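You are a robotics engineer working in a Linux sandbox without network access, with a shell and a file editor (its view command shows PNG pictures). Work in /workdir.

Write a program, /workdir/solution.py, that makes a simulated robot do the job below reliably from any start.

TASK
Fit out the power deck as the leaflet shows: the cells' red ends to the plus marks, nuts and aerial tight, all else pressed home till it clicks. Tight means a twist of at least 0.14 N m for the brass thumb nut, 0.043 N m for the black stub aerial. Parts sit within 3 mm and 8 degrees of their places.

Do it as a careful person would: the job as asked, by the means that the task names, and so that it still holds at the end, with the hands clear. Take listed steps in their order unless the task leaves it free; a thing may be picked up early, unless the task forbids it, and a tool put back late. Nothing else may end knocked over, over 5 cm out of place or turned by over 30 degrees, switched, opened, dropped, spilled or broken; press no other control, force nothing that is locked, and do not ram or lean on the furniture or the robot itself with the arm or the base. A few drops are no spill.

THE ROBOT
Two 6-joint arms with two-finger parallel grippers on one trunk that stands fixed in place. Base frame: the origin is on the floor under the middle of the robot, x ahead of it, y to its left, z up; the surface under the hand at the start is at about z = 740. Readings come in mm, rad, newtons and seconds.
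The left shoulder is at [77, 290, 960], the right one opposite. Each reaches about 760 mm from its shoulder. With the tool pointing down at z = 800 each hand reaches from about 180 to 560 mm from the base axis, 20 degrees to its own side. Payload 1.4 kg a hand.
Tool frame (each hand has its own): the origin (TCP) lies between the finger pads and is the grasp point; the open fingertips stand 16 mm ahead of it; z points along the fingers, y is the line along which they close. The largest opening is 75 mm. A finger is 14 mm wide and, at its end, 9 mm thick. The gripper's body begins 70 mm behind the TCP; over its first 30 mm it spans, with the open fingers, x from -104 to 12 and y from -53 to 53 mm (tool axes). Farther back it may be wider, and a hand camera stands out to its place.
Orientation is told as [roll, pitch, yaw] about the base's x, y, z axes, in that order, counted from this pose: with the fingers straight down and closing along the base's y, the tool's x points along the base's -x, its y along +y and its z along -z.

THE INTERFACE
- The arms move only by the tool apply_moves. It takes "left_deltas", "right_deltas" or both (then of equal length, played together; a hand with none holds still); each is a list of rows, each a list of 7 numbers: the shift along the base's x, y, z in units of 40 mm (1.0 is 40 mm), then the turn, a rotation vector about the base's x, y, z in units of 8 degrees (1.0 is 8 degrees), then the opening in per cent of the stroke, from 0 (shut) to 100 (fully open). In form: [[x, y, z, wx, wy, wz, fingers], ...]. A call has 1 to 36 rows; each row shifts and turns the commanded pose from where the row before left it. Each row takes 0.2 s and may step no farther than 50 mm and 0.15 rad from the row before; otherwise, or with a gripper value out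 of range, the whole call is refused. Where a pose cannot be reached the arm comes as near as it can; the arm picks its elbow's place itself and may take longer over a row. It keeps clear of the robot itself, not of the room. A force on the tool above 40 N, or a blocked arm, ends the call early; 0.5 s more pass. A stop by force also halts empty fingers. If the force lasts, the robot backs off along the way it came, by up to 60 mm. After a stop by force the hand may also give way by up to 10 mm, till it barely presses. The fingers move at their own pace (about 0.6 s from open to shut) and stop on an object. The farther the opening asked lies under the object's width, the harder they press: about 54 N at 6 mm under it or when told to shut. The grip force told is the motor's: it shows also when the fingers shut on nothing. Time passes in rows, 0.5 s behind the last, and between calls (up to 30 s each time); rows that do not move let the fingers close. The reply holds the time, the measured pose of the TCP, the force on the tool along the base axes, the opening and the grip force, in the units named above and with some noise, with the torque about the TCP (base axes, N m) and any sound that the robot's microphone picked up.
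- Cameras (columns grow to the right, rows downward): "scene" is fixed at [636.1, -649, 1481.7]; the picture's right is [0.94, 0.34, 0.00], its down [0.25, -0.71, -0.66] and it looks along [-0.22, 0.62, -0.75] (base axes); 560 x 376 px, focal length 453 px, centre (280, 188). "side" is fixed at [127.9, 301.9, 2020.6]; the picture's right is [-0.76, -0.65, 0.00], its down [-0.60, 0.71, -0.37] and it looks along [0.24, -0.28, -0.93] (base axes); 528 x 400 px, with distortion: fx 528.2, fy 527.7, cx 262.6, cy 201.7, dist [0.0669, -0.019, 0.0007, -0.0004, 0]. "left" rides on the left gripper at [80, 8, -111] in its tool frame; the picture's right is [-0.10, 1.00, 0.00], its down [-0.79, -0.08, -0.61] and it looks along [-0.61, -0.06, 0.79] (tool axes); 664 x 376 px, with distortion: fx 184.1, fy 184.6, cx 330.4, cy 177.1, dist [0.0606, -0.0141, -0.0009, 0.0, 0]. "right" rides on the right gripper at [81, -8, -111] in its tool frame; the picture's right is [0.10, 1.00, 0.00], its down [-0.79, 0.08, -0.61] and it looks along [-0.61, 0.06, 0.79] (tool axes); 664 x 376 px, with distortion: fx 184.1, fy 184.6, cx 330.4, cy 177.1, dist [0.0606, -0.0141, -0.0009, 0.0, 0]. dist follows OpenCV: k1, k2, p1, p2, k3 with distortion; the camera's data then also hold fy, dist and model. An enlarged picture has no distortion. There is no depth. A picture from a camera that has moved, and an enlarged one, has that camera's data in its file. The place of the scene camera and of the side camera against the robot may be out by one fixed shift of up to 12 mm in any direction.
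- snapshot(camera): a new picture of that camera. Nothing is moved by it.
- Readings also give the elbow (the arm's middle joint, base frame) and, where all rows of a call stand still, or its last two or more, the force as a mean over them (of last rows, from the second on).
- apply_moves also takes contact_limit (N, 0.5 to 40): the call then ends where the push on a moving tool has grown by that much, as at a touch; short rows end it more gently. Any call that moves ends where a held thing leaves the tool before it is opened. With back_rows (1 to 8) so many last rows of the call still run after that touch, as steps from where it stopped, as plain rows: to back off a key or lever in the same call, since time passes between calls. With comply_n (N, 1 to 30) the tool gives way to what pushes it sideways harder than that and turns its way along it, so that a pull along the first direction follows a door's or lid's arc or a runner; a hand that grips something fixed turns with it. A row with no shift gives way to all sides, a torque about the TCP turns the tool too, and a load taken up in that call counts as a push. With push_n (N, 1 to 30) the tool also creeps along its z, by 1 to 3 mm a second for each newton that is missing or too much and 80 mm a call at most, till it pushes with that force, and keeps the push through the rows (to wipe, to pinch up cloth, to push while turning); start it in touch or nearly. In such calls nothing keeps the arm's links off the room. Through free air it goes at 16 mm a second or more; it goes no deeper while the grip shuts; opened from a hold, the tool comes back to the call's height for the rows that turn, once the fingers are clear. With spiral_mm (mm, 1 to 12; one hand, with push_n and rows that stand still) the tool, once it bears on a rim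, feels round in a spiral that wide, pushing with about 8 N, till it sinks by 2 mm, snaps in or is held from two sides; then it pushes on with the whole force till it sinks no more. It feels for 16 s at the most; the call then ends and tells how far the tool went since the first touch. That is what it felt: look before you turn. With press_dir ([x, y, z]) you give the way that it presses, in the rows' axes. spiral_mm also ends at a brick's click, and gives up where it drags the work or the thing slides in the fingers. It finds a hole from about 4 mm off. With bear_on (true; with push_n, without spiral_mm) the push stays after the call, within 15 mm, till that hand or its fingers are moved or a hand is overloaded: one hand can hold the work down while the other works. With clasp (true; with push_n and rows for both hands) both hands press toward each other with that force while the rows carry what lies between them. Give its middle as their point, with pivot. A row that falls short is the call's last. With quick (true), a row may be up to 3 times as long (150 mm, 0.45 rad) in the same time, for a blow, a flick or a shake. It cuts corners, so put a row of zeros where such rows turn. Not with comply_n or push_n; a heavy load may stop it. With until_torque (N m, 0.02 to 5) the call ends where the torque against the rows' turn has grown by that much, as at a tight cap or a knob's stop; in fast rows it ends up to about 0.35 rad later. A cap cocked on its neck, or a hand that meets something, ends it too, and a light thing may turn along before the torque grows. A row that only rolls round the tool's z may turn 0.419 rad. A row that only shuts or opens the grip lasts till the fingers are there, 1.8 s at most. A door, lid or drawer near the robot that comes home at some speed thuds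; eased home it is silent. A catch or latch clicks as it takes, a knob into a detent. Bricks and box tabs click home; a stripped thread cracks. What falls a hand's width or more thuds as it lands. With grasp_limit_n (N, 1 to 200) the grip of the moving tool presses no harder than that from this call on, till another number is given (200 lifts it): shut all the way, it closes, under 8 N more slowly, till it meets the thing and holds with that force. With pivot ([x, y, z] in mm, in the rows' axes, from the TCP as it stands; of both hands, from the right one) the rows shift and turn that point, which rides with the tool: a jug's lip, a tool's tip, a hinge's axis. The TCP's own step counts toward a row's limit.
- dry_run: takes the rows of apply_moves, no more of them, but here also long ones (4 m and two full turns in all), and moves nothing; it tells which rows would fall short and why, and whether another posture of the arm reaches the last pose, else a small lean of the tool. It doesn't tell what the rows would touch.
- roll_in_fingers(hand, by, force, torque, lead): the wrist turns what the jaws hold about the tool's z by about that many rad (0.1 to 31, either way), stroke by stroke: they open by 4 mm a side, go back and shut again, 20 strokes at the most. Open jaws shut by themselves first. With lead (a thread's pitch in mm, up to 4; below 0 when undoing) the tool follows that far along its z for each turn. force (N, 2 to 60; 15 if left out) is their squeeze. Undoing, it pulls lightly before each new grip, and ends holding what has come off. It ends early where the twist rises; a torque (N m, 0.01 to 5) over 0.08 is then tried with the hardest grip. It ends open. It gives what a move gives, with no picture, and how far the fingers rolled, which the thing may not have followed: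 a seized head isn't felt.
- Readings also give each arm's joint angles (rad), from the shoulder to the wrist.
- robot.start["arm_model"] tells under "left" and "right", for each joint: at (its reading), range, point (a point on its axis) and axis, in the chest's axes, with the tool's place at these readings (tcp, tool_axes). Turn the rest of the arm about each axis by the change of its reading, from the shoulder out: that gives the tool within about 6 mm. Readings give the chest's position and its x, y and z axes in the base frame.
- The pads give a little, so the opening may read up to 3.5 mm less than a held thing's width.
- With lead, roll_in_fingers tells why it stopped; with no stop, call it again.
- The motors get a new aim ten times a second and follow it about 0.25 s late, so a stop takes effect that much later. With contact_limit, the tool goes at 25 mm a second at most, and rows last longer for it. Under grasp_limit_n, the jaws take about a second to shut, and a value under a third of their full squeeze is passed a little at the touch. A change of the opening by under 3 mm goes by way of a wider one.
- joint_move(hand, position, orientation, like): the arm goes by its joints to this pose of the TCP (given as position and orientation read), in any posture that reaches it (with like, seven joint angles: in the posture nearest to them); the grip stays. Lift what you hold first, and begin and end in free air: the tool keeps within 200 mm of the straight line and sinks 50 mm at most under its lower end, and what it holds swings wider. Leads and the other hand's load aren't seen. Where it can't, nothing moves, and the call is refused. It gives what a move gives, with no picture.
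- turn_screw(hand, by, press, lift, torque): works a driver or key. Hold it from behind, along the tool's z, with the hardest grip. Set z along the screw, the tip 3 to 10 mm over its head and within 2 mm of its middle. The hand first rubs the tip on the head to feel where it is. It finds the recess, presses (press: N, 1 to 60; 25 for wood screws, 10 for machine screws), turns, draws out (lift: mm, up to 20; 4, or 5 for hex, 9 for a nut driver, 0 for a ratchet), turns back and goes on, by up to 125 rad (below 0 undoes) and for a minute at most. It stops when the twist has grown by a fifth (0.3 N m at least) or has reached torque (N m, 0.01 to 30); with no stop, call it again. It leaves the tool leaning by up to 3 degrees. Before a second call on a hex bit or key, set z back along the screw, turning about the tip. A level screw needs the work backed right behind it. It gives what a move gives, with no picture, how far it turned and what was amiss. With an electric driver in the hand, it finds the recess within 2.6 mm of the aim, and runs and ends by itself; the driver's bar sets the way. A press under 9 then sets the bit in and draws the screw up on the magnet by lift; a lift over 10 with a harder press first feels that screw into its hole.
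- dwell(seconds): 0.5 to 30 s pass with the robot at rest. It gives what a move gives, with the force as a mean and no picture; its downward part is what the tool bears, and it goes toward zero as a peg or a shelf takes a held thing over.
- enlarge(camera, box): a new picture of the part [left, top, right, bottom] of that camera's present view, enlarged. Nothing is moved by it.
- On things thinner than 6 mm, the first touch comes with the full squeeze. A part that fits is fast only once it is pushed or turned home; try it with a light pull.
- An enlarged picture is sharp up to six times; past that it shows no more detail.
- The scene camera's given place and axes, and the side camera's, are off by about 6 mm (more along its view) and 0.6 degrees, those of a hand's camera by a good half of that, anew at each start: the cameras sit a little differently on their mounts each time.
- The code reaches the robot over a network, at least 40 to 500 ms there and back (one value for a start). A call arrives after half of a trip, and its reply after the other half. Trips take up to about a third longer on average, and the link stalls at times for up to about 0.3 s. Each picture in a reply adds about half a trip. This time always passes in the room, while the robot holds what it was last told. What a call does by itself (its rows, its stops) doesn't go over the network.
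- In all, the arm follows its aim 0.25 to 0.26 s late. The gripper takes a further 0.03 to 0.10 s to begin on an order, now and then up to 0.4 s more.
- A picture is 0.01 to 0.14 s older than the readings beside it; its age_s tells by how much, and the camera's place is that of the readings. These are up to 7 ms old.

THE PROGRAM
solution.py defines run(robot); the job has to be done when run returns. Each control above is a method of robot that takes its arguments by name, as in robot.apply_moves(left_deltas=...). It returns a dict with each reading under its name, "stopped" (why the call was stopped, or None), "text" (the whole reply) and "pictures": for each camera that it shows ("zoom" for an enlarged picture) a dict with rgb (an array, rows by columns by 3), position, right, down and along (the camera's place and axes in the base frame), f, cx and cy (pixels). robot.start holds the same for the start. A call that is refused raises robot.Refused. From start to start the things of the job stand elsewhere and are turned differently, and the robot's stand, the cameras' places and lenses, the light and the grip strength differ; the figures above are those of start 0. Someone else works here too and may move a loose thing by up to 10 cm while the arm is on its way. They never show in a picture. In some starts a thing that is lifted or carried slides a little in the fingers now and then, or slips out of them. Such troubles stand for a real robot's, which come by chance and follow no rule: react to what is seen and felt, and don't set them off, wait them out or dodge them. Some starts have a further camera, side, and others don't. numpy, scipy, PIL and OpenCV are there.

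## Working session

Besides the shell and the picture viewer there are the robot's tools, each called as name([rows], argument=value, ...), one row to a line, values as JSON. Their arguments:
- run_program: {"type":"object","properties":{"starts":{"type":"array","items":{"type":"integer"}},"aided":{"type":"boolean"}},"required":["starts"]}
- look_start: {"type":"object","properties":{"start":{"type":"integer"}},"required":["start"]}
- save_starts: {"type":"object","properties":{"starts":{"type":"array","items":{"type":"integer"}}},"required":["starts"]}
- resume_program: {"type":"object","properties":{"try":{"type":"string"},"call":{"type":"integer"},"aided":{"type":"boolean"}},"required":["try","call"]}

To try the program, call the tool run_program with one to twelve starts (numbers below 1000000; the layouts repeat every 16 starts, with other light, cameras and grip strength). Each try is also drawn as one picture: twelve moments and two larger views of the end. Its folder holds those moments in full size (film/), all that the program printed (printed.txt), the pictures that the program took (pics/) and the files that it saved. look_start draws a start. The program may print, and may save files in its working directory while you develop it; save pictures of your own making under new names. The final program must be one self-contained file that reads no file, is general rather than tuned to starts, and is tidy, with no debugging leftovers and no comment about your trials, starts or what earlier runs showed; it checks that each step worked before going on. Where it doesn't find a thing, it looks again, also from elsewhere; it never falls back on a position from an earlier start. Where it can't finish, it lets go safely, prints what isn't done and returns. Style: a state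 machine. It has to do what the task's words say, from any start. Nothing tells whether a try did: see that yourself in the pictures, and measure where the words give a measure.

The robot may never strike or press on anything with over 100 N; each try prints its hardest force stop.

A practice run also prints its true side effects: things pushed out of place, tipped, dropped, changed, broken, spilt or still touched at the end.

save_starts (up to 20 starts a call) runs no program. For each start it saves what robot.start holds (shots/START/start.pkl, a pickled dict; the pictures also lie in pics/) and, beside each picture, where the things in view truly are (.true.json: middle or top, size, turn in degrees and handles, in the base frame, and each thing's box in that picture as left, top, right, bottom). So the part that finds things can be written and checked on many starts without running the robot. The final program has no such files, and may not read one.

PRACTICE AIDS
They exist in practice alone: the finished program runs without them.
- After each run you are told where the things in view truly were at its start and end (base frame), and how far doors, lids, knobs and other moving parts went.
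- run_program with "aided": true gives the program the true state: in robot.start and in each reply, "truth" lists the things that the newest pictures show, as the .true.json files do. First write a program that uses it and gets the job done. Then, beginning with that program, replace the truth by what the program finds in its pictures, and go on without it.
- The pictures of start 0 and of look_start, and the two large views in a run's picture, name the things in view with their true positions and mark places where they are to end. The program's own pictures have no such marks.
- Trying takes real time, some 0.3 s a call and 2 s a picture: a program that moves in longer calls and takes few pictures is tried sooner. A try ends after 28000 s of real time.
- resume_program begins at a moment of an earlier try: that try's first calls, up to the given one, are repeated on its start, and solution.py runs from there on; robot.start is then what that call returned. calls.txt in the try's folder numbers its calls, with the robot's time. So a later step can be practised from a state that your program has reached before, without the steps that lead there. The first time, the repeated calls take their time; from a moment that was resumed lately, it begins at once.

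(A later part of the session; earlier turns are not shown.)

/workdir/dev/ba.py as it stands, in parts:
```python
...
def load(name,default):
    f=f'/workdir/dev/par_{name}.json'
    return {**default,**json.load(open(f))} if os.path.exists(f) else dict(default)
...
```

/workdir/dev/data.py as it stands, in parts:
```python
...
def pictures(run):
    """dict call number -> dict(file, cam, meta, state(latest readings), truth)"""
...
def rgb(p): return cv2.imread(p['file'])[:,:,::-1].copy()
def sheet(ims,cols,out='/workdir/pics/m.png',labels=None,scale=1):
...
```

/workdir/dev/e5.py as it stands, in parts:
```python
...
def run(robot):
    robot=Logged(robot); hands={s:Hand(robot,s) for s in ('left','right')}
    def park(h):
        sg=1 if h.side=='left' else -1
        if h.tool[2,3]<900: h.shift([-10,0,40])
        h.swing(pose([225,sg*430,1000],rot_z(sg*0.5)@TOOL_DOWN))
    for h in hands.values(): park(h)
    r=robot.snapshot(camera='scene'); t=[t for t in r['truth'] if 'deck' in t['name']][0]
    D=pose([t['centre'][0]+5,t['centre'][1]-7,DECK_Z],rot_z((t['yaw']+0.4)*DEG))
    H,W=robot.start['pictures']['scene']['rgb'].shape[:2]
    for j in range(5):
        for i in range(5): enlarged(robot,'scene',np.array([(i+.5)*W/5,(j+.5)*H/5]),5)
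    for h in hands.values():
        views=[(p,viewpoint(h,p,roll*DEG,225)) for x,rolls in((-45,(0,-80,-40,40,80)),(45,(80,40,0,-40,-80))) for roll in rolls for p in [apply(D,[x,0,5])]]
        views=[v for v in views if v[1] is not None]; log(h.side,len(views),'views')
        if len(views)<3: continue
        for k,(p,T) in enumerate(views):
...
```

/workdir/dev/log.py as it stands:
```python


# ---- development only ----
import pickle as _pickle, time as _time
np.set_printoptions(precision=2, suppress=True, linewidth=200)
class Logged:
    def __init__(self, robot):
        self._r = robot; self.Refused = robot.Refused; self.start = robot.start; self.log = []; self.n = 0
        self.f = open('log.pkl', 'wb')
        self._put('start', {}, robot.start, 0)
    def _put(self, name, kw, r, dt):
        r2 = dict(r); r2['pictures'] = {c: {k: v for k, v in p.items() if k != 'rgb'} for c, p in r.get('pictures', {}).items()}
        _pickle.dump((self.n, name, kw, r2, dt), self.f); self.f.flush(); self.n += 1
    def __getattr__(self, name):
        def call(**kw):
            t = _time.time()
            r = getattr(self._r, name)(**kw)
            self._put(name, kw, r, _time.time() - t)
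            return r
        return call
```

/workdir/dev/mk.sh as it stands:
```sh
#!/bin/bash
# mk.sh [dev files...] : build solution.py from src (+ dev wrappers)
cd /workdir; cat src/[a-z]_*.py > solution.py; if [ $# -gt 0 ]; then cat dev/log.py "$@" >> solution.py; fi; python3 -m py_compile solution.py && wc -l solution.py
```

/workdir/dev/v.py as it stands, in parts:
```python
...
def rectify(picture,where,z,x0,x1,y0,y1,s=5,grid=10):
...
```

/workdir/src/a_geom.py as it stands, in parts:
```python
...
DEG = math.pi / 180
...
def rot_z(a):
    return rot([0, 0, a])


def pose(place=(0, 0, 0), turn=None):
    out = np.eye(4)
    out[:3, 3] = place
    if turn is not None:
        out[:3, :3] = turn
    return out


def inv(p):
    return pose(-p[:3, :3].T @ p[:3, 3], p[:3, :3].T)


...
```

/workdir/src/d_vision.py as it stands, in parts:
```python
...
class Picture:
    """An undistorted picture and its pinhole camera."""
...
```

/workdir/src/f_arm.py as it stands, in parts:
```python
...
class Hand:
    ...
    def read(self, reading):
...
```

```bash
cd /workdir; python3 - <<'EOF'
import json,glob
L={}
for n in range(16):
    th={}
    for f in glob.glob(f'shots/{n}/pics/*.true.json'):
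        for t in json.load(open(f))['things']: th[(t['name'],tuple(t['centre']))]=t
    L[n]=list(th.values()); d=[t for t in L[n] if 'deck' in t['name']]; b=[t for t in L[n] if 'main board' in t['name']]
    print(n,len(L[n]),[(t['centre'][:2],t['yaw']) for t in d],[(t['centre'][:2],t['yaw']) for t in b],sorted({t['name'] for t in L[n] if not any(w in t['name'] for w in 'deck,main,nut,cell,driver,charger,fuse,relay,receiver,aerial,link'.split(','))}),[(t['name'],t['centre'],t['size'],t['yaw']) for t in L[n] if 'rest' in t['name'] or 'stand' in t['name']][:1])
json.dump(L,open('dev/layouts.json','w'))
EOF
python3 - <<'EOF'
s=open('/workdir/dev/e5.py').read()
a=s.index("    r=robot.snapshot(camera='scene')"); b=s.index("    H,W=")
s2=s[:a]+"    robot.snapshot(camera='scene')\n"+s[b:s.index("    for h in hands.values():\n        views")]
open('/workdir/dev/e6.py','w').write(s2)
EOF
dev/mk.sh dev/e6.py
```

```text
0 16 [([380.0, -60.0], -90.0)] [([574.0, 109.0], -115.0)] [] []
1 16 [] [([544.0, 176.0], -102.0)] ['pickup rear right wheel'] []
2 16 [] [([553.0, 234.0], -94.0)] ['black mudguard'] []
3 16 [([330.0, -10.0], -90.0)] [([505.0, 181.0], -86.0)] [] []
4 16 [] [([484.0, 146.0], -95.0)] ['pickup rear right wheel'] []
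5 16 [([380.0, 40.0], -90.0)] [([591.0, 189.0], -103.0)] [] []
6 16 [([330.0, -110.0], -90.0)] [([494.0, 68.0], -87.0)] [] []
7 16 [] [([529.0, 237.0], -88.0)] ['black mudguard'] []
8 16 [] [([486.0, 244.0], -93.0)] ['board rest'] [('board rest', [486.0, 244.0, 745.0], [80.0, 64.0, 10.0], -93.0)]
9 16 [([380.0, -110.0], -90.0)] [([597.0, 48.0], -100.0)] [] []
10 16 [([330.0, -10.0], -90.0)] [([576.0, 51.0], -91.0)] [] []
11 16 [] [([448.0, 207.0], -82.0)] ['pickup rear right wheel'] []
12 16 [([346.0, 262.0], -45.0)] [([346.0, 536.0], -35.0)] [] []
13 16 [] [([556.0, 197.0], -90.0)] ['pickup rear right wheel'] []
14 16 [] [([527.0, 151.0], -101.0)] ['pickup rear right wheel'] []
15 16 [] [([402.0, 209.0], -85.0)] ['black mudguard'] []
836 solution.py
```

run_program(starts=[17,18,21,22,23,26,28,30,31], aided=true)

```text
start 17: the program ran to its end; ended at 10 s after 28 calls; force stops 0; side effects: none; picture: runs/010_start17/film.png
truly, at the start (base frame, mm): green main board middle [544.0, 176.0, 755.0], turned -102.0 degrees; brass thumb nut middle [454.0, 242.0, 749.0], turned 72.0 degrees; brass thumb nut middle [465.0, 160.0, 749.0], turned -177.0 degrees; teal round cell middle [500.0, -106.0, 749.0], turned -164.0 degrees; teal round cell middle [569.0, 36.0, 757.0], turned -97.0 degrees; orange cell clamp middle [468.0, -219.0, 745.0], turned -65.0 degrees; finned motor driver middle [353.0, -177.0, 750.0], turned 135.0 degrees; finned motor driver middle [306.0, -110.0, 750.0], turned 84.0 degrees; green charger module middle [519.0, -278.0, 748.0], turned -168.0 degrees; red fuse middle [276.0, -68.0, 743.0], turned 78.0 degrees; blue fuse middle [555.0, -229.0, 743.0], turned 15.0 degrees; black relay middle [286.0, 23.0,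 752.0], turned 64.0 degrees; grey radio receiver middle [284.0, 133.0, 750.0], turned 62.0 degrees; black stub aerial middle [596.0, -137.0, 771.0], turned 145.0 degrees; yellow arming link middle [586.0, -91.0, 756.0], turned 125.0 degrees; pickup rear right wheel middle [352.0, -494.0, 766.0], turned to 0.0 degrees (shut 0.0, open 360.0)
truly, at the end (base frame, mm): green main board middle [544.0, 176.0, 755.0], turned -102.0 degrees; brass thumb nut middle [454.0, 242.0, 749.0], turned 72.0 degrees; brass thumb nut middle [465.0, 160.0, 749.0], turned -177.0 degrees; teal round cell middle [500.0, -106.0, 749.0], turned -164.0 degrees; teal round cell middle [569.0, 36.0, 757.0], turned -97.0 degrees; orange cell clamp middle [468.0, -219.0, 745.0], turned -65.0 degrees; finned motor driver middle [353.0, -177.0, 750.0], turned 135.0 degrees; finned motor driver middle [306.0, -110.0, 750.0], turned 84.0 degrees; green charger module middle [519.0, -278.0, 748.0], turned -168.0 degrees; red fuse middle [276.0, -68.0, 743.0], turned 78.0 degrees; blue fuse middle [555.0, -229.0, 743.0], turned 15.0 degrees; black relay middle [286.0, 23.0, 752.0], turned 64.0 degrees; grey radio receiver middle [284.0, 133.0, 750.0], turned 62.0 degrees; black stub aerial middle [596.0, -137.0, 771.0], turned 145.0 degrees; yellow arming link middle [586.0, -91.0, 756.0], turned 125.0 degrees; pickup rear right wheel middle [352.0, -494.0, 766.0], turned to 0.0 degrees (shut 0.0, open 360.0)
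truly, parts that move: pickup rear right wheel turns from 0 (shut) to 360 (open) degrees: 0 at the start, 0 to 0 on the way, 0 at the end

start 18: the program ran to its end; ended at 14 s after 28 calls; force stops 0; side effects: none; picture: runs/010_start18/film.png
truly, at the start (base frame, mm): green main board middle [553.0, 234.0, 755.0], turned -94.0 degrees; brass thumb nut middle [289.0, 199.0, 749.0], turned -152.0 degrees; brass thumb nut middle [412.0, 217.0, 749.0], turned 126.0 degrees; teal round cell middle [487.0, -123.0, 749.0], turned -58.0 degrees; teal round cell middle [486.0, 178.0, 749.0], turned -102.0 degrees; orange cell clamp middle [697.0, -243.0, 745.0], turned 129.0 degrees; finned motor driver middle [264.0, -29.0, 750.0], turned -113.0 degrees; finned motor driver middle [471.0, 43.0, 750.0], turned -75.0 degrees; green charger module middle [282.0, -96.0, 748.0], turned 91.0 degrees; red fuse middle [345.0, 269.0, 743.0], turned -82.0 degrees; blue fuse middle [391.0, -113.0, 743.0], turned -26.0 degrees; black relay middle [283.0, 34.0, 752.0], turned 180.0 degrees; grey radio receiver middle [396.0, 274.0, 750.0], turned 104.0 degrees; black stub aerial middle [591.0, -83.0, 771.0], turned 148.0 degrees; yellow arming link middle [389.0, -209.0, 756.0], turned -55.0 degrees; black mudguard middle [325.0, -355.0, 750.0], turned -88.0 degrees
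truly, at the end (base frame, mm): green main board middle [553.0, 234.0, 755.0], turned -94.0 degrees; brass thumb nut middle [289.0, 199.0, 749.0], turned -152.0 degrees; brass thumb nut middle [412.0, 217.0, 749.0], turned 126.0 degrees; teal round cell middle [487.0, -123.0, 749.0], turned -58.0 degrees; teal round cell middle [486.0, 178.0, 749.0], turned -102.0 degrees; orange cell clamp middle [697.0, -243.0, 745.0], turned 129.0 degrees; finned motor driver middle [264.0, -29.0, 750.0], turned -113.0 degrees; finned motor driver middle [471.0, 43.0, 750.0], turned -75.0 degrees; green charger module middle [282.0, -96.0, 748.0], turned 91.0 degrees; red fuse middle [345.0, 269.0, 743.0], turned -82.0 degrees; blue fuse middle [391.0, -113.0, 743.0], turned -26.0 degrees; black relay middle [283.0, 34.0, 752.0], turned 180.0 degrees; grey radio receiver middle [396.0, 274.0, 750.0], turned 104.0 degrees; black stub aerial middle [591.0, -83.0, 771.0], turned 148.0 degrees; yellow arming link middle [389.0, -209.0, 756.0], turned -55.0 degrees; black mudguard middle [325.0, -355.0, 750.0], turned -88.0 degrees

start 21: the program ran to its end; ended at 10 s after 28 calls; force stops 0; side effects: none; picture: runs/010_start21/film.png
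truly, at the start (base frame, mm): green main board middle [591.0, 189.0, 755.0], turned -103.0 degrees; brass thumb nut middle [394.0, 212.0, 749.0], turned -27.0 degrees; brass thumb nut middle [645.0, 38.0, 749.0], turned -102.0 degrees; teal round cell middle [474.0, -123.0, 749.0], turned -96.0 degrees; teal round cell middle [290.0, 59.0, 749.0], turned -76.0 degrees; orange cell clamp middle [404.0, -213.0, 745.0], turned 166.0 degrees; finned motor driver middle [466.0, -26.0, 750.0], turned 167.0 degrees; finned motor driver middle [610.0, -224.0, 750.0], turned -137.0 degrees; green charger module middle [316.0, -124.0, 748.0], turned -4.0 degrees; red fuse middle [544.0, -259.0, 743.0], turned -61.0 degrees; blue fuse middle [496.0, 145.0, 743.0], turned -130.0 degrees; black relay middle [289.0, 123.0, 752.0], turned 117.0 degrees; grey radio receiver middle [346.0, 273.0, 750.0], turned 32.0 degrees; black stub aerial middle [561.0, -152.0, 771.0], turned 161.0 degrees; yellow arming link middle [652.0, -56.0, 756.0], turned -117.0 degrees; pickup rear right wheel middle [352.0, -494.0, 766.0], turned to 0.0 degrees (shut 0.0, open 360.0)
truly, at the end (base frame, mm): green main board middle [591.0, 189.0, 755.0], turned -103.0 degrees; brass thumb nut middle [394.0, 212.0, 749.0], turned -27.0 degrees; brass thumb nut middle [645.0, 38.0, 749.0], turned -102.0 degrees; teal round cell middle [474.0, -123.0, 749.0], turned -96.0 degrees; teal round cell middle [290.0, 59.0, 749.0], turned -76.0 degrees; orange cell clamp middle [404.0, -213.0, 745.0], turned 166.0 degrees; finned motor driver middle [466.0, -26.0, 750.0], turned 167.0 degrees; finned motor driver middle [610.0, -224.0, 750.0], turned -137.0 degrees; green charger module middle [316.0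, -124.0, 748.0], turned -4.0 degrees; red fuse middle [544.0, -259.0, 743.0], turned -61.0 degrees; blue fuse middle [496.0, 145.0, 743.0], turned -130.0 degrees; black relay middle [289.0, 123.0, 752.0], turned 117.0 degrees; grey radio receiver middle [346.0, 273.0, 750.0], turned 32.0 degrees; black stub aerial middle [561.0, -152.0, 771.0], turned 161.0 degrees; yellow arming link middle [652.0, -56.0, 756.0], turned -117.0 degrees; pickup rear right wheel middle [352.0, -494.0, 766.0], turned to 0.0 degrees (shut 0.0, open 360.0)
truly, parts that move: pickup rear right wheel turns from 0 (shut) to 360 (open) degrees: 0 at the start, 0 to 0 on the way, 0 at the end

start 22: the program ran to its end; ended at 14 s after 28 calls; force stops 0; side effects: none; picture: runs/010_start22/film.png
truly, at the start (base frame, mm): green main board middle [494.0, 68.0, 755.0], turned -87.0 degrees; brass thumb nut middle [265.0, 121.0, 749.0], turned 46.0 degrees; brass thumb nut middle [419.0, 95.0, 749.0], turned -55.0 degrees; teal round cell middle [232.0, 45.0, 749.0], turned 72.0 degrees; teal round cell middle [301.0, 55.0, 749.0], turned 55.0 degrees; orange cell clamp middle [520.0, -382.0, 745.0], turned -114.0 degrees; finned motor driver middle [281.0, -433.0, 750.0], turned -177.0 degrees; finned motor driver middle [416.0, -118.0, 750.0], turned -148.0 degrees; green charger module middle [496.0, -271.0, 748.0], turned -25.0 degrees; red fuse middle [593.0, -170.0, 743.0], turned -29.0 degrees; blue fuse middle [237.0, -94.0, 743.0], turned -137.0 degrees; black relay middle [223.0, -228.0, 752.0], turned 78.0 degrees; grey radio receiver middle [371.0, 88.0, 750.0], turned 110.0 degrees; black stub aerial middle [505.0, -324.0, 771.0], turned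 143.0 degrees; yellow arming link middle [431.0, -239.0, 756.0], turned -174.0 degrees; cream power deck middle [330.0, -110.0, 761.0], turned -90.0 degrees
truly, at the end (base frame, mm): green main board middle [494.0, 68.0, 755.0], turned -87.0 degrees; brass thumb nut middle [265.0, 121.0, 749.0], turned 46.0 degrees; brass thumb nut middle [419.0, 95.0, 749.0], turned -55.0 degrees; teal round cell middle [232.0, 45.0, 749.0], turned 72.0 degrees; teal round cell middle [301.0, 55.0, 749.0], turned 55.0 degrees; orange cell clamp middle [520.0, -382.0, 745.0], turned -114.0 degrees; finned motor driver middle [281.0, -433.0, 750.0], turned -177.0 degrees; finned motor driver middle [416.0, -118.0, 750.0], turned -148.0 degrees; green charger module middle [496.0, -271.0, 748.0], turned -25.0 degrees; red fuse middle [593.0, -170.0, 743.0], turned -29.0 degrees; blue fuse middle [237.0, -94.0, 743.0], turned -137.0 degrees; black relay middle [223.0, -228.0, 752.0], turned 78.0 degrees; grey radio receiver middle [371.0, 88.0, 750.0], turned 110.0 degrees; black stub aerial middle [505.0, -324.0, 771.0], turned 143.0 degrees; yellow arming link middle [431.0, -239.0, 756.0], turned -174.0 degrees; black mudguard middle [275.0, -505.0, 750.0], turned -88.0 degrees

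start 23: the program ran to its end; ended at 22 s after 28 calls; force stops 0; side effects: none; picture: runs/010_start23/film.png
truly, at the start (base frame, mm): green main board middle [529.0, 237.0, 755.0], turned -88.0 degrees; brass thumb nut middle [614.0, 165.0, 749.0], turned -110.0 degrees; brass thumb nut middle [276.0, -68.0, 749.0], turned 169.0 degrees; teal round cell middle [408.0, 273.0, 749.0], turned -172.0 degrees; teal round cell middle [472.0, 5.0, 749.0], turned -125.0 degrees; orange cell clamp middle [466.0, -152.0, 745.0], turned -105.0 degrees; finned motor driver middle [309.0, 194.0, 750.0], turned -125.0 degrees; finned motor driver middle [494.0, 142.0, 750.0], turned 48.0 degrees; green charger module middle [610.0, 110.0, 748.0], turned 63.0 degrees; red fuse middle [509.0, -268.0, 743.0], turned 58.0 degrees; blue fuse middle [619.0, -281.0, 743.0], turned -4.0 degrees; black relay middle [599.0, -55.0, 752.0], turned -11.0 degrees; grey radio receiver middle [365.0, 225.0, 750.0], turned 18.0 degrees; black stub aerial middle [551.0, -116.0, 771.0], turned -156.0 degrees; yellow arming link middle [262.0, 78.0, 756.0], turned -175.0 degrees; black mudguard middle [325.0, -355.0, 750.0], turned -88.0 degrees
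truly, at the end (base frame, mm): green main board middle [529.0, 237.0, 755.0], turned -88.0 degrees; brass thumb nut middle [614.0, 165.0, 749.0], turned -110.0 degrees; brass thumb nut middle [276.0, -68.0, 749.0], turned 169.0 degrees; teal round cell middle [408.0, 273.0, 749.0], turned -172.0 degrees; teal round cell middle [472.0, 5.0, 749.0], turned -125.0 degrees; orange cell clamp middle [466.0, -152.0, 745.0], turned -105.0 degrees; finned motor driver middle [309.0, 194.0, 750.0], turned -125.0 degrees; finned motor driver middle [494.0, 142.0, 750.0], turned 48.0 degrees; green charger module middle [610.0, 110.0, 748.0], turned 63.0 degrees; red fuse middle [509.0, -268.0, 743.0], turned 58.0 degrees; blue fuse middle [619.0, -281.0, 743.0], turned -4.0 degrees; black relay middle [599.0, -55.0, 752.0], turned -11.0 degrees; grey radio receiver middle [365.0, 225.0, 750.0], turned 18.0 degrees; black stub aerial middle [551.0, -116.0, 771.0], turned -156.0 degrees; yellow arming link middle [262.0, 78.0, 756.0], turned -175.0 degrees; pickup rear right wheel middle [352.0, -494.0, 766.0], turned to 0.0 degrees (shut 0.0, open 360.0)
truly, parts that move: pickup rear right wheel turns from 0 (shut) to 360 (open) degrees: 0 at the start, 0 to 0 on the way, 0 at the end

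start 26: the program ran to its end; ended at 8 s after 28 calls; force stops 0; side effects: none; picture: runs/010_start26/film.png
truly, at the start (base frame, mm): green main board middle [576.0, 51.0, 755.0], turned -91.0 degrees; brass thumb nut middle [210.0, -40.0, 749.0], turned -157.0 degrees; brass thumb nut middle [219.0, 200.0, 749.0], turned -18.0 degrees; teal round cell middle [454.0, -204.0, 749.0], turned 135.0 degrees; teal round cell middle [327.0, 201.0, 749.0], turned -3.0 degrees; orange cell clamp middle [576.0, -78.0, 745.0], turned -166.0 degrees; finned motor driver middle [380.0, -183.0, 750.0], turned -165.0 degrees; finned motor driver middle [422.0, -112.0, 750.0], turned -1.0 degrees; green charger module middle [249.0, -277.0, 748.0], turned -177.0 degrees; red fuse middle [284.0, -223.0, 743.0], turned 129.0 degrees; blue fuse middle [474.0, -283.0, 743.0], turned 83.0 degrees; black relay middle [428.0, -333.0, 752.0], turned 106.0 degrees; grey radio receiver middle [246.0, 129.0, 750.0], turned 2.0 degrees; black stub aerial middle [531.0, -104.0, 771.0], turned -170.0 degrees; yellow arming link middle [610.0, -315.0, 756.0], turned 177.0 degrees; cream power deck middle [330.0, -10.0, 761.0], turned -90.0 degrees
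truly, at the end (base frame, mm): green main board middle [576.0, 51.0, 755.0], turned -91.0 degrees; brass thumb nut middle [210.0, -40.0, 749.0], turned -157.0 degrees; brass thumb nut middle [219.0, 200.0, 749.0], turned -18.0 degrees; teal round cell middle [454.0, -204.0, 749.0], turned 135.0 degrees; teal round cell middle [327.0, 201.0, 749.0], turned -3.0 degrees; orange cell clamp middle [576.0, -78.0, 745.0], turned -166.0 degrees; finned motor driver middle [380.0, -183.0, 750.0], turned -165.0 degrees; finned motor driver middle [422.0, -112.0, 750.0], turned -1.0 degrees; green charger module middle [249.0, -277.0, 748.0], turned -177.0 degrees; red fuse middle [284.0, -223.0, 743.0], turned 129.0 degrees; blue fuse middle [474.0, -283.0, 743.0], turned 83.0 degrees; black relay middle [428.0, -333.0, 752.0], turned 106.0 degrees; grey radio receiver middle [246.0, 129.0, 750.0], turned 2.0 degrees; black stub aerial middle [531.0, -104.0, 771.0], turned -170.0 degrees; yellow arming link middle [610.0, -315.0, 756.0], turned 177.0 degrees; black mudguard middle [275.0, -405.0, 750.0], turned -88.0 degrees
truly, parts that move: pickup rear right wheel turns from 0 (shut) to 360 (open) degrees: 0 at the start, 0 to 0 on the way, 0 at the end

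start 28: the program ran to its end; ended at 14 s after 28 calls; force stops 0; side effects: none; picture: runs/010_start28/film.png
truly, at the start (base frame, mm): green main board middle [346.0, 536.0, 755.0], turned -35.0 degrees; brass thumb nut middle [227.0, 423.0, 749.0], turned -40.0 degrees; brass thumb nut middle [362.0, 421.0, 749.0], turned 17.0 degrees; teal round cell middle [679.0, 172.0, 749.0], turned 157.0 degrees; teal round cell middle [518.0, 431.0, 749.0], turned -62.0 degrees; orange cell clamp middle [521.0, 244.0, 745.0], turned -6.0 degrees; finned motor driver middle [509.0, 105.0, 750.0], turned 30.0 degrees; finned motor driver middle [431.0, 110.0, 750.0], turned 2.0 degrees; green charger module middle [397.0, 65.0, 748.0], turned -108.0 degrees; red fuse middle [221.0, 365.0, 743.0], turned 121.0 degrees; blue fuse middle [480.0, 408.0, 743.0], turned 31.0 degrees; black relay middle [658.0, 301.0, 752.0], turned -48.0 degrees; grey radio receiver middle [234.0, 227.0, 750.0], turned 47.0 degrees; black stub aerial middle [576.0, 378.0, 771.0], turned -140.0 degrees; yellow arming link middle [609.0, 126.0, 756.0], turned -21.0 degrees; cream power deck middle [346.0, 262.0, 761.0], turned -45.0 degrees
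truly, at the end (base frame, mm): green main board middle [346.0, 536.0, 755.0], turned -35.0 degrees; brass thumb nut middle [227.0, 423.0, 749.0], turned -40.0 degrees; brass thumb nut middle [362.0, 421.0, 749.0], turned 17.0 degrees; teal round cell middle [679.0, 172.0, 749.0], turned 157.0 degrees; teal round cell middle [518.0, 431.0, 749.0], turned -62.0 degrees; orange cell clamp middle [521.0, 244.0, 745.0], turned -6.0 degrees; finned motor driver middle [509.0, 105.0, 750.0], turned 30.0 degrees; finned motor driver middle [431.0, 110.0, 750.0], turned 2.0 degrees; green charger module middle [397.0, 65.0, 748.0], turned -108.0 degrees; red fuse middle [221.0, 365.0, 743.0], turned 121.0 degrees; blue fuse middle [480.0, 408.0, 743.0], turned 31.0 degrees; black relay middle [658.0, 301.0, 752.0], turned -48.0 degrees; grey radio receiver middle [234.0, 227.0, 750.0], turned 47.0 degrees; black stub aerial middle [576.0, 378.0, 771.0], turned -140.0 degrees; yellow arming link middle [609.0, 126.0, 756.0], turned -21.0 degrees; board rest middle [346.0, 536.0, 745.0], turned -35.0 degrees

start 30: the program ran to its end; ended at 10 s after 28 calls; force stops 0; side effects: none; picture: runs/010_start30/film.png
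truly, at the start (base frame, mm): green main board middle [527.0, 151.0, 755.0], turned -101.0 degrees; brass thumb nut middle [343.0, 290.0, 749.0], turned -79.0 degrees; brass thumb nut middle [647.0, 239.0, 749.0], turned 72.0 degrees; teal round cell middle [365.0, -216.0, 749.0], turned -142.0 degrees; teal round cell middle [499.0, -58.0, 757.0], turned 74.0 degrees; orange cell clamp middle [583.0, 19.0, 745.0], turned -18.0 degrees; finned motor driver middle [643.0, -13.0, 750.0], turned 105.0 degrees; finned motor driver middle [471.0, -159.0, 750.0], turned -129.0 degrees; green charger module middle [294.0, -82.0, 748.0], turned -48.0 degrees; red fuse middle [590.0, 286.0, 743.0], turned 92.0 degrees; blue fuse middle [358.0, 233.0, 743.0], turned -18.0 degrees; black relay middle [557.0, -110.0, 752.0], turned -85.0 degrees; grey radio receiver middle [302.0, 188.0, 750.0], turned 70.0 degrees; black stub aerial middle [441.0, -256.0, 771.0], turned -175.0 degrees; yellow arming link middle [289.0, -231.0, 756.0], turned -153.0 degrees; pickup rear right wheel middle [352.0, -494.0, 766.0], turned to 0.0 degrees (shut 0.0, open 360.0)
truly, at the end (base frame, mm): green main board middle [527.0, 151.0, 755.0], turned -101.0 degrees; brass thumb nut middle [343.0, 290.0, 749.0], turned -79.0 degrees; brass thumb nut middle [647.0, 239.0, 749.0], turned 72.0 degrees; teal round cell middle [365.0, -216.0, 749.0], turned -142.0 degrees; teal round cell middle [499.0, -58.0, 757.0], turned 74.0 degrees; orange cell clamp middle [583.0, 19.0, 745.0], turned -18.0 degrees; finned motor driver middle [643.0, -13.0, 750.0], turned 105.0 degrees; finned motor driver middle [471.0, -159.0, 750.0], turned -129.0 degrees; green charger module middle [294.0, -82.0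, 748.0], turned -48.0 degrees; red fuse middle [590.0, 286.0, 743.0], turned 92.0 degrees; blue fuse middle [358.0, 233.0, 743.0], turned -18.0 degrees; black relay middle [557.0, -110.0, 752.0], turned -85.0 degrees; grey radio receiver middle [302.0, 188.0, 750.0], turned 70.0 degrees; black stub aerial middle [441.0, -256.0, 771.0], turned -175.0 degrees; yellow arming link middle [289.0, -231.0, 756.0], turned -153.0 degrees; pickup rear right wheel middle [352.0, -494.0, 766.0], turned to 0.0 degrees (shut 0.0, open 360.0)
truly, parts that move: pickup rear right wheel turns from 0 (shut) to 360 (open) degrees: 0 at the start, 0 to 0 on the way, 0 at the end

start 31: the program ran to its end; ended at 11 s after 28 calls; force stops 0; side effects: none; picture: runs/010_start31/film.png
truly, at the start (base frame, mm): green main board middle [402.0, 209.0, 755.0], turned -85.0 degrees; brass thumb nut middle [319.0, 165.0, 749.0], turned 16.0 degrees; brass thumb nut middle [272.0, 229.0, 749.0], turned -51.0 degrees; teal round cell middle [449.0, 105.0, 749.0], turned -1.0 degrees; teal round cell middle [426.0, -81.0, 749.0], turned 82.0 degrees; orange cell clamp middle [363.0, -296.0, 745.0], turned -6.0 degrees; finned motor driver middle [242.0, 16.0, 750.0], turned 108.0 degrees; finned motor driver middle [260.0, 122.0, 750.0], turned -87.0 degrees; green charger module middle [386.0, -205.0, 748.0], turned -160.0 degrees; red fuse middle [677.0, -209.0, 743.0], turned 173.0 degrees; blue fuse middle [519.0, 125.0, 743.0], turned -172.0 degrees; black relay middle [336.0, -206.0, 752.0], turned 142.0 degrees; grey radio receiver middle [490.0, 241.0, 750.0], turned 31.0 degrees; black stub aerial middle [571.0, -214.0, 771.0], turned 176.0 degrees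; yellow arming link middle [464.0, -132.0, 756.0], turned -74.0 degrees; black mudguard middle [275.0, -405.0, 750.0], turned -88.0 degrees
truly, at the end (base frame, mm): green main board middle [402.0, 209.0, 755.0], turned -85.0 degrees; brass thumb nut middle [319.0, 165.0, 749.0], turned 16.0 degrees; brass thumb nut middle [272.0, 229.0, 749.0], turned -51.0 degrees; teal round cell middle [449.0, 105.0, 749.0], turned -1.0 degrees; teal round cell middle [426.0, -81.0, 749.0], turned 82.0 degrees; orange cell clamp middle [363.0, -296.0, 745.0], turned -6.0 degrees; finned motor driver middle [242.0, 16.0, 750.0], turned 108.0 degrees; finned motor driver middle [260.0, 122.0, 750.0], turned -87.0 degrees; green charger module middle [386.0, -205.0, 748.0], turned -160.0 degrees; red fuse middle [677.0, -209.0, 743.0], turned 173.0 degrees; blue fuse middle [519.0, 125.0, 743.0], turned -172.0 degrees; black relay middle [336.0, -206.0, 752.0], turned 142.0 degrees; grey radio receiver middle [490.0, 241.0, 750.0], turned 31.0 degrees; black stub aerial middle [571.0, -214.0, 771.0], turned 176.0 degrees; yellow arming link middle [464.0, -132.0, 756.0], turned -74.0 degrees; black mudguard middle [275.0, -405.0, 750.0], turned -88.0 degrees
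```

```bash
cd /workdir; cat > dev/mos.py <<'EOF'
exec(open('/workdir/dev/v.py').read())
import json,time
LAY={int(k):v for k,v in json.load(open('/workdir/dev/layouts.json')).items()}
DK={n:(380,40,-90) for n in range(16)}; DK.update({0:(380,-60,-90),3:(330,-10,-90),6:(330,-110,-90),9:(380,-110,-90),10:(330,-10,-90),12:(346,262,-45),15:(330,-10,-90)})
def mosaic(run):
    P=pictures(run); tiles=[p for p in P.values() if p['cam']=='scene' and p['meta']['f']>900][:25]; m=dict(tiles[0]['meta']); h,w=rgb(tiles[0]).shape[:2]
    im=np.zeros((h*5,w*5,3),np.uint8)
    for t in tiles:
        x,y=m['cx']-t['meta']['cx'],m['cy']-t['meta']['cy']; assert abs(x-round(x))<0.1 and abs(y-round(y))<0.1,(x,y)
        im[round(y):round(y)+h,round(x):round(x)+w]=rgb(t)
    m['rgb']=im; return Picture(m)
RUNS=sorted(os.path.basename(d) for d in glob.glob('/workdir/runs/010_*'))
if __name__=='__main__':
    ims=[]
    for run in RUNS[:9]:
        p=mosaic(run); n=int(run.split('start')[1])%16; x,y,a=DK[n]; print(run,p.f,p.told[:3,3],p.size)
        ims.append(rectify(p,inv(p.told)@pose([x,y,740],rot_z(a*DEG)),0,-330,430,-170,420,s=0.85,grid=0))
    sheet(ims,3)
EOF
python3 dev/mos.py
```

```text
010_start17 2582.6 [ 620.7 -673.1 1591.6] [2800 1880]
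010_start18 2305.7 [ 570.9  677.  1361.9] [2800 1880]
010_start21 2576.4 [ 696.9 -755.2 1375.8] [2800 1880]
010_start22 2340.8 [ 132.9 -714.7 1539.1] [2800 1880]
010_start23 1997.8 [ 667.5 -549.3 1569.3] [2800 1880]
010_start26 2381.4 [ 634.4 -652.6 1599. ] [2800 1880]
010_start28 2582.6 [ 587.9 -360.4 1674.3] [2800 1880]
010_start30 2582.6 [ 822.9  725.2 1760.9] [2800 1880]
010_start31 2252.7 [ 744.  -585.6 1477.8] [2800 1880]
```

View /workdir/pics/m.png

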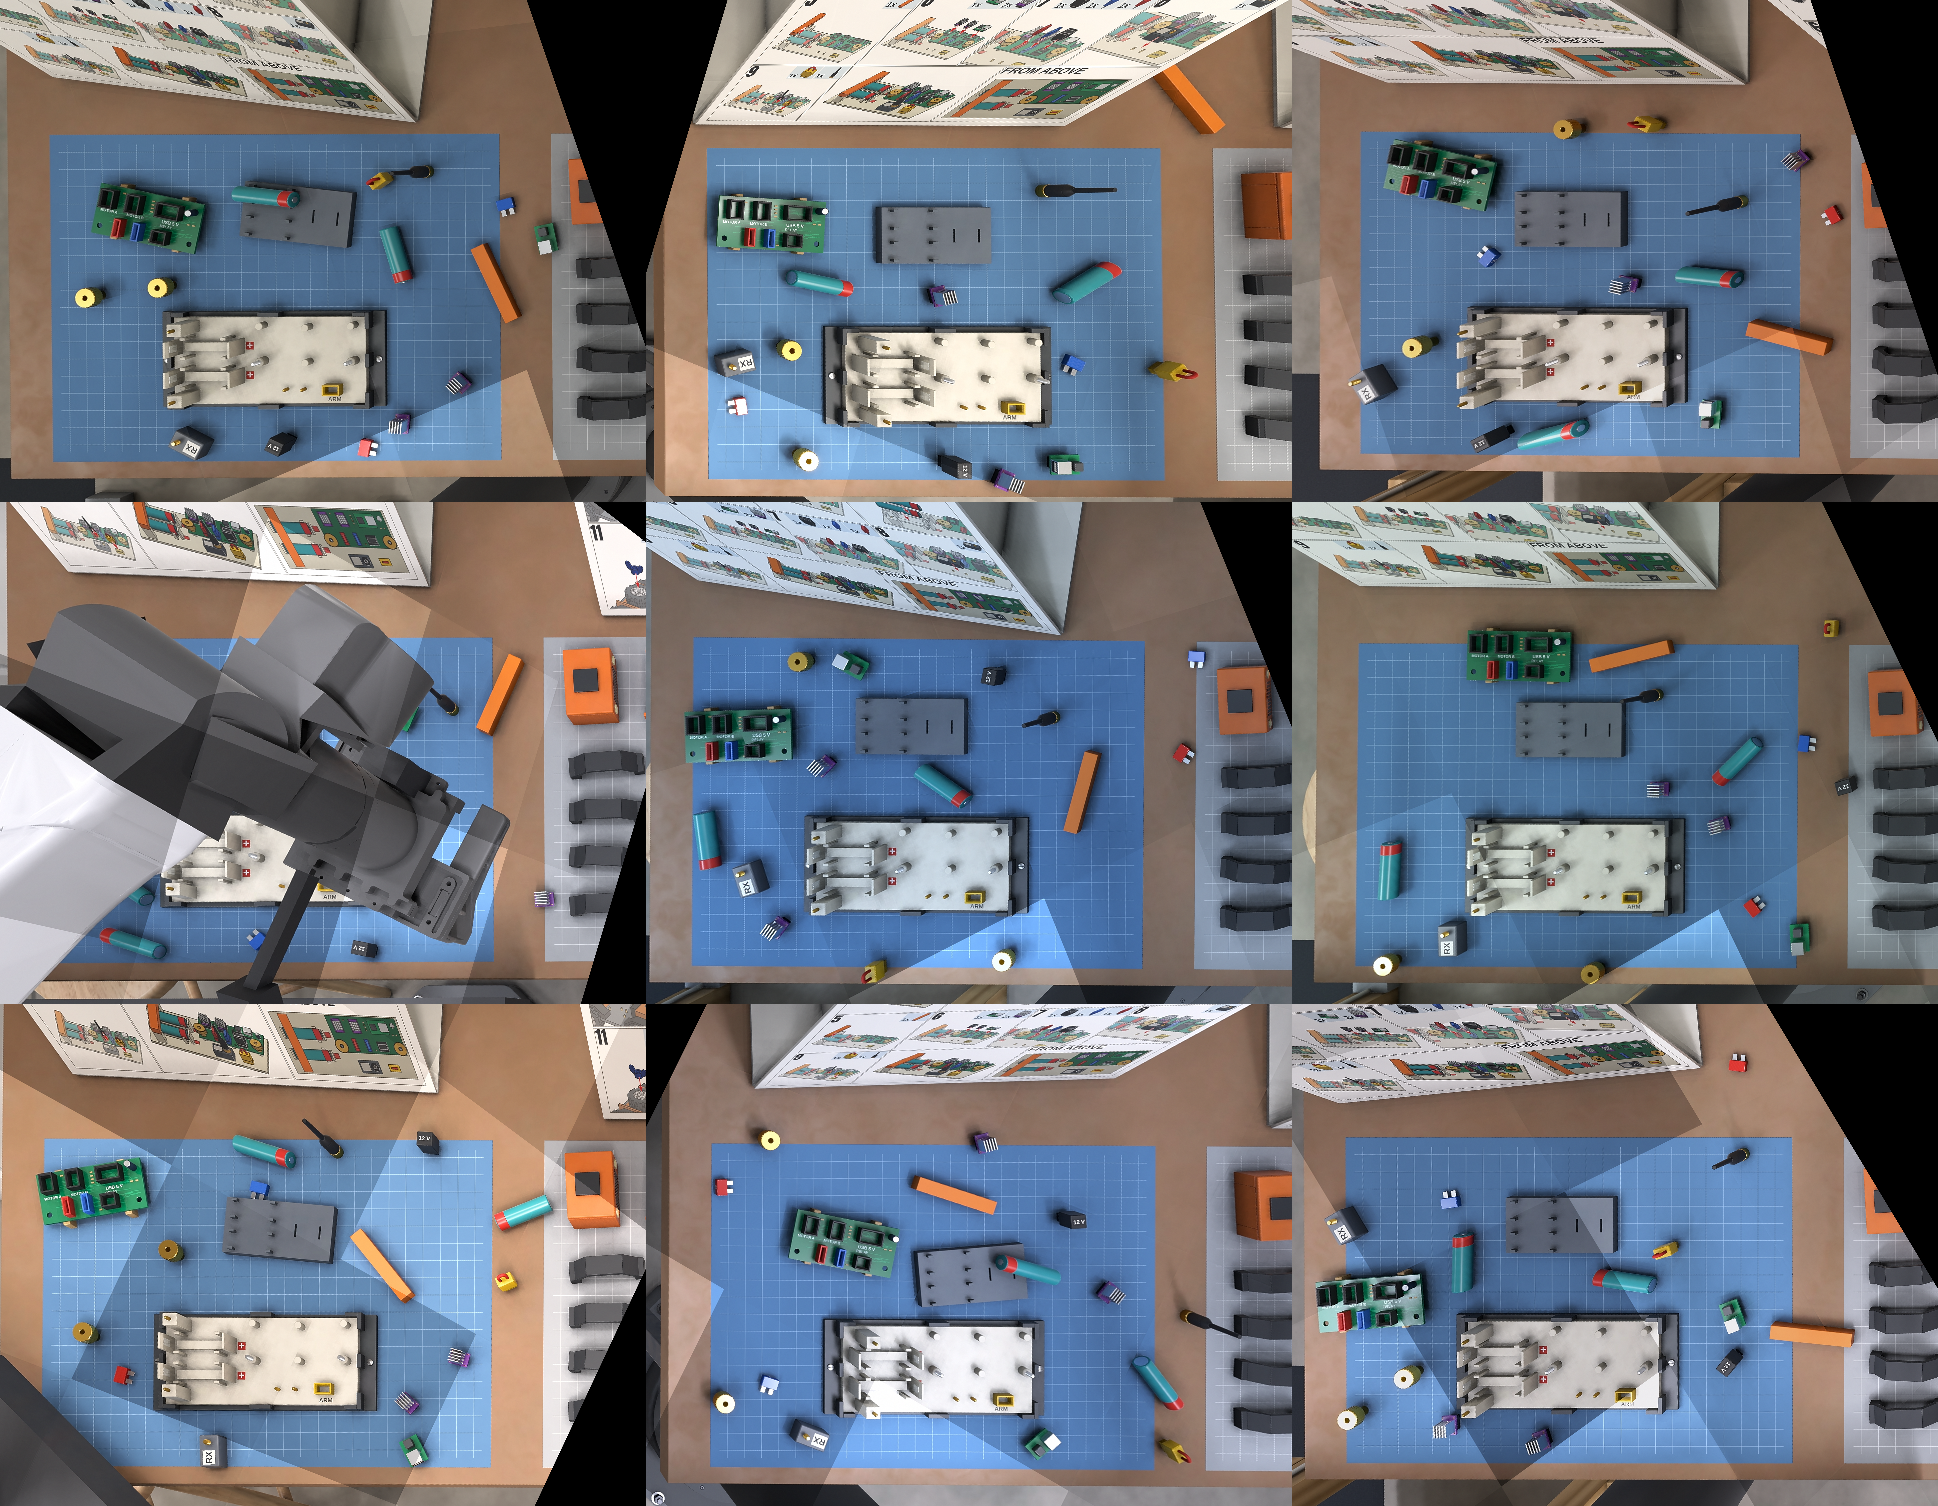

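```bash
cd /workdir; ls; ls src dev; wc -l src/*
```

```text
__pycache__
dev
mont.py
pics
runs
shots
solution.py
src
start0
t1.py
dev:
ba.py
data.py
e1.py
e2.py
e3.py
e4.py
e5.py
e6.py
fit_fingers.py
fit_parts.py
kin_data.pkl
kin_err.py
kin_fit.py
kin_test.py
layouts.json
log.py
m_deck.py
m_parts.py
mk.sh
mos.py
par_aerial.json
par_board.json
par_cell.json
par_charger.json
par_clamp.json
par_deck.json
par_driver.json
par_finger.json
par_fuse.json
par_link.json
par_nut.json
par_receiver.json
par_relay.json
sheet.py
t.py
v.py
views_aerial.pkl
views_board.pkl
views_cell.pkl
views_charger.pkl
views_clamp.pkl
views_deck.pkl
views_deck2.pkl
views_driver.pkl
views_fuse.pkl
views_link.pkl
views_nut.pkl
views_receiver.pkl
views_relay.pkl

src:
a_geom.py
b_kin.py
c_shapes.py
d_vision.py
e_kit.py
f_arm.py
  101 src/a_geom.py
   79 src/b_kin.py
  123 src/c_shapes.py
  177 src/d_vision.py
  112 src/e_kit.py
  188 src/f_arm.py
  780 total
```

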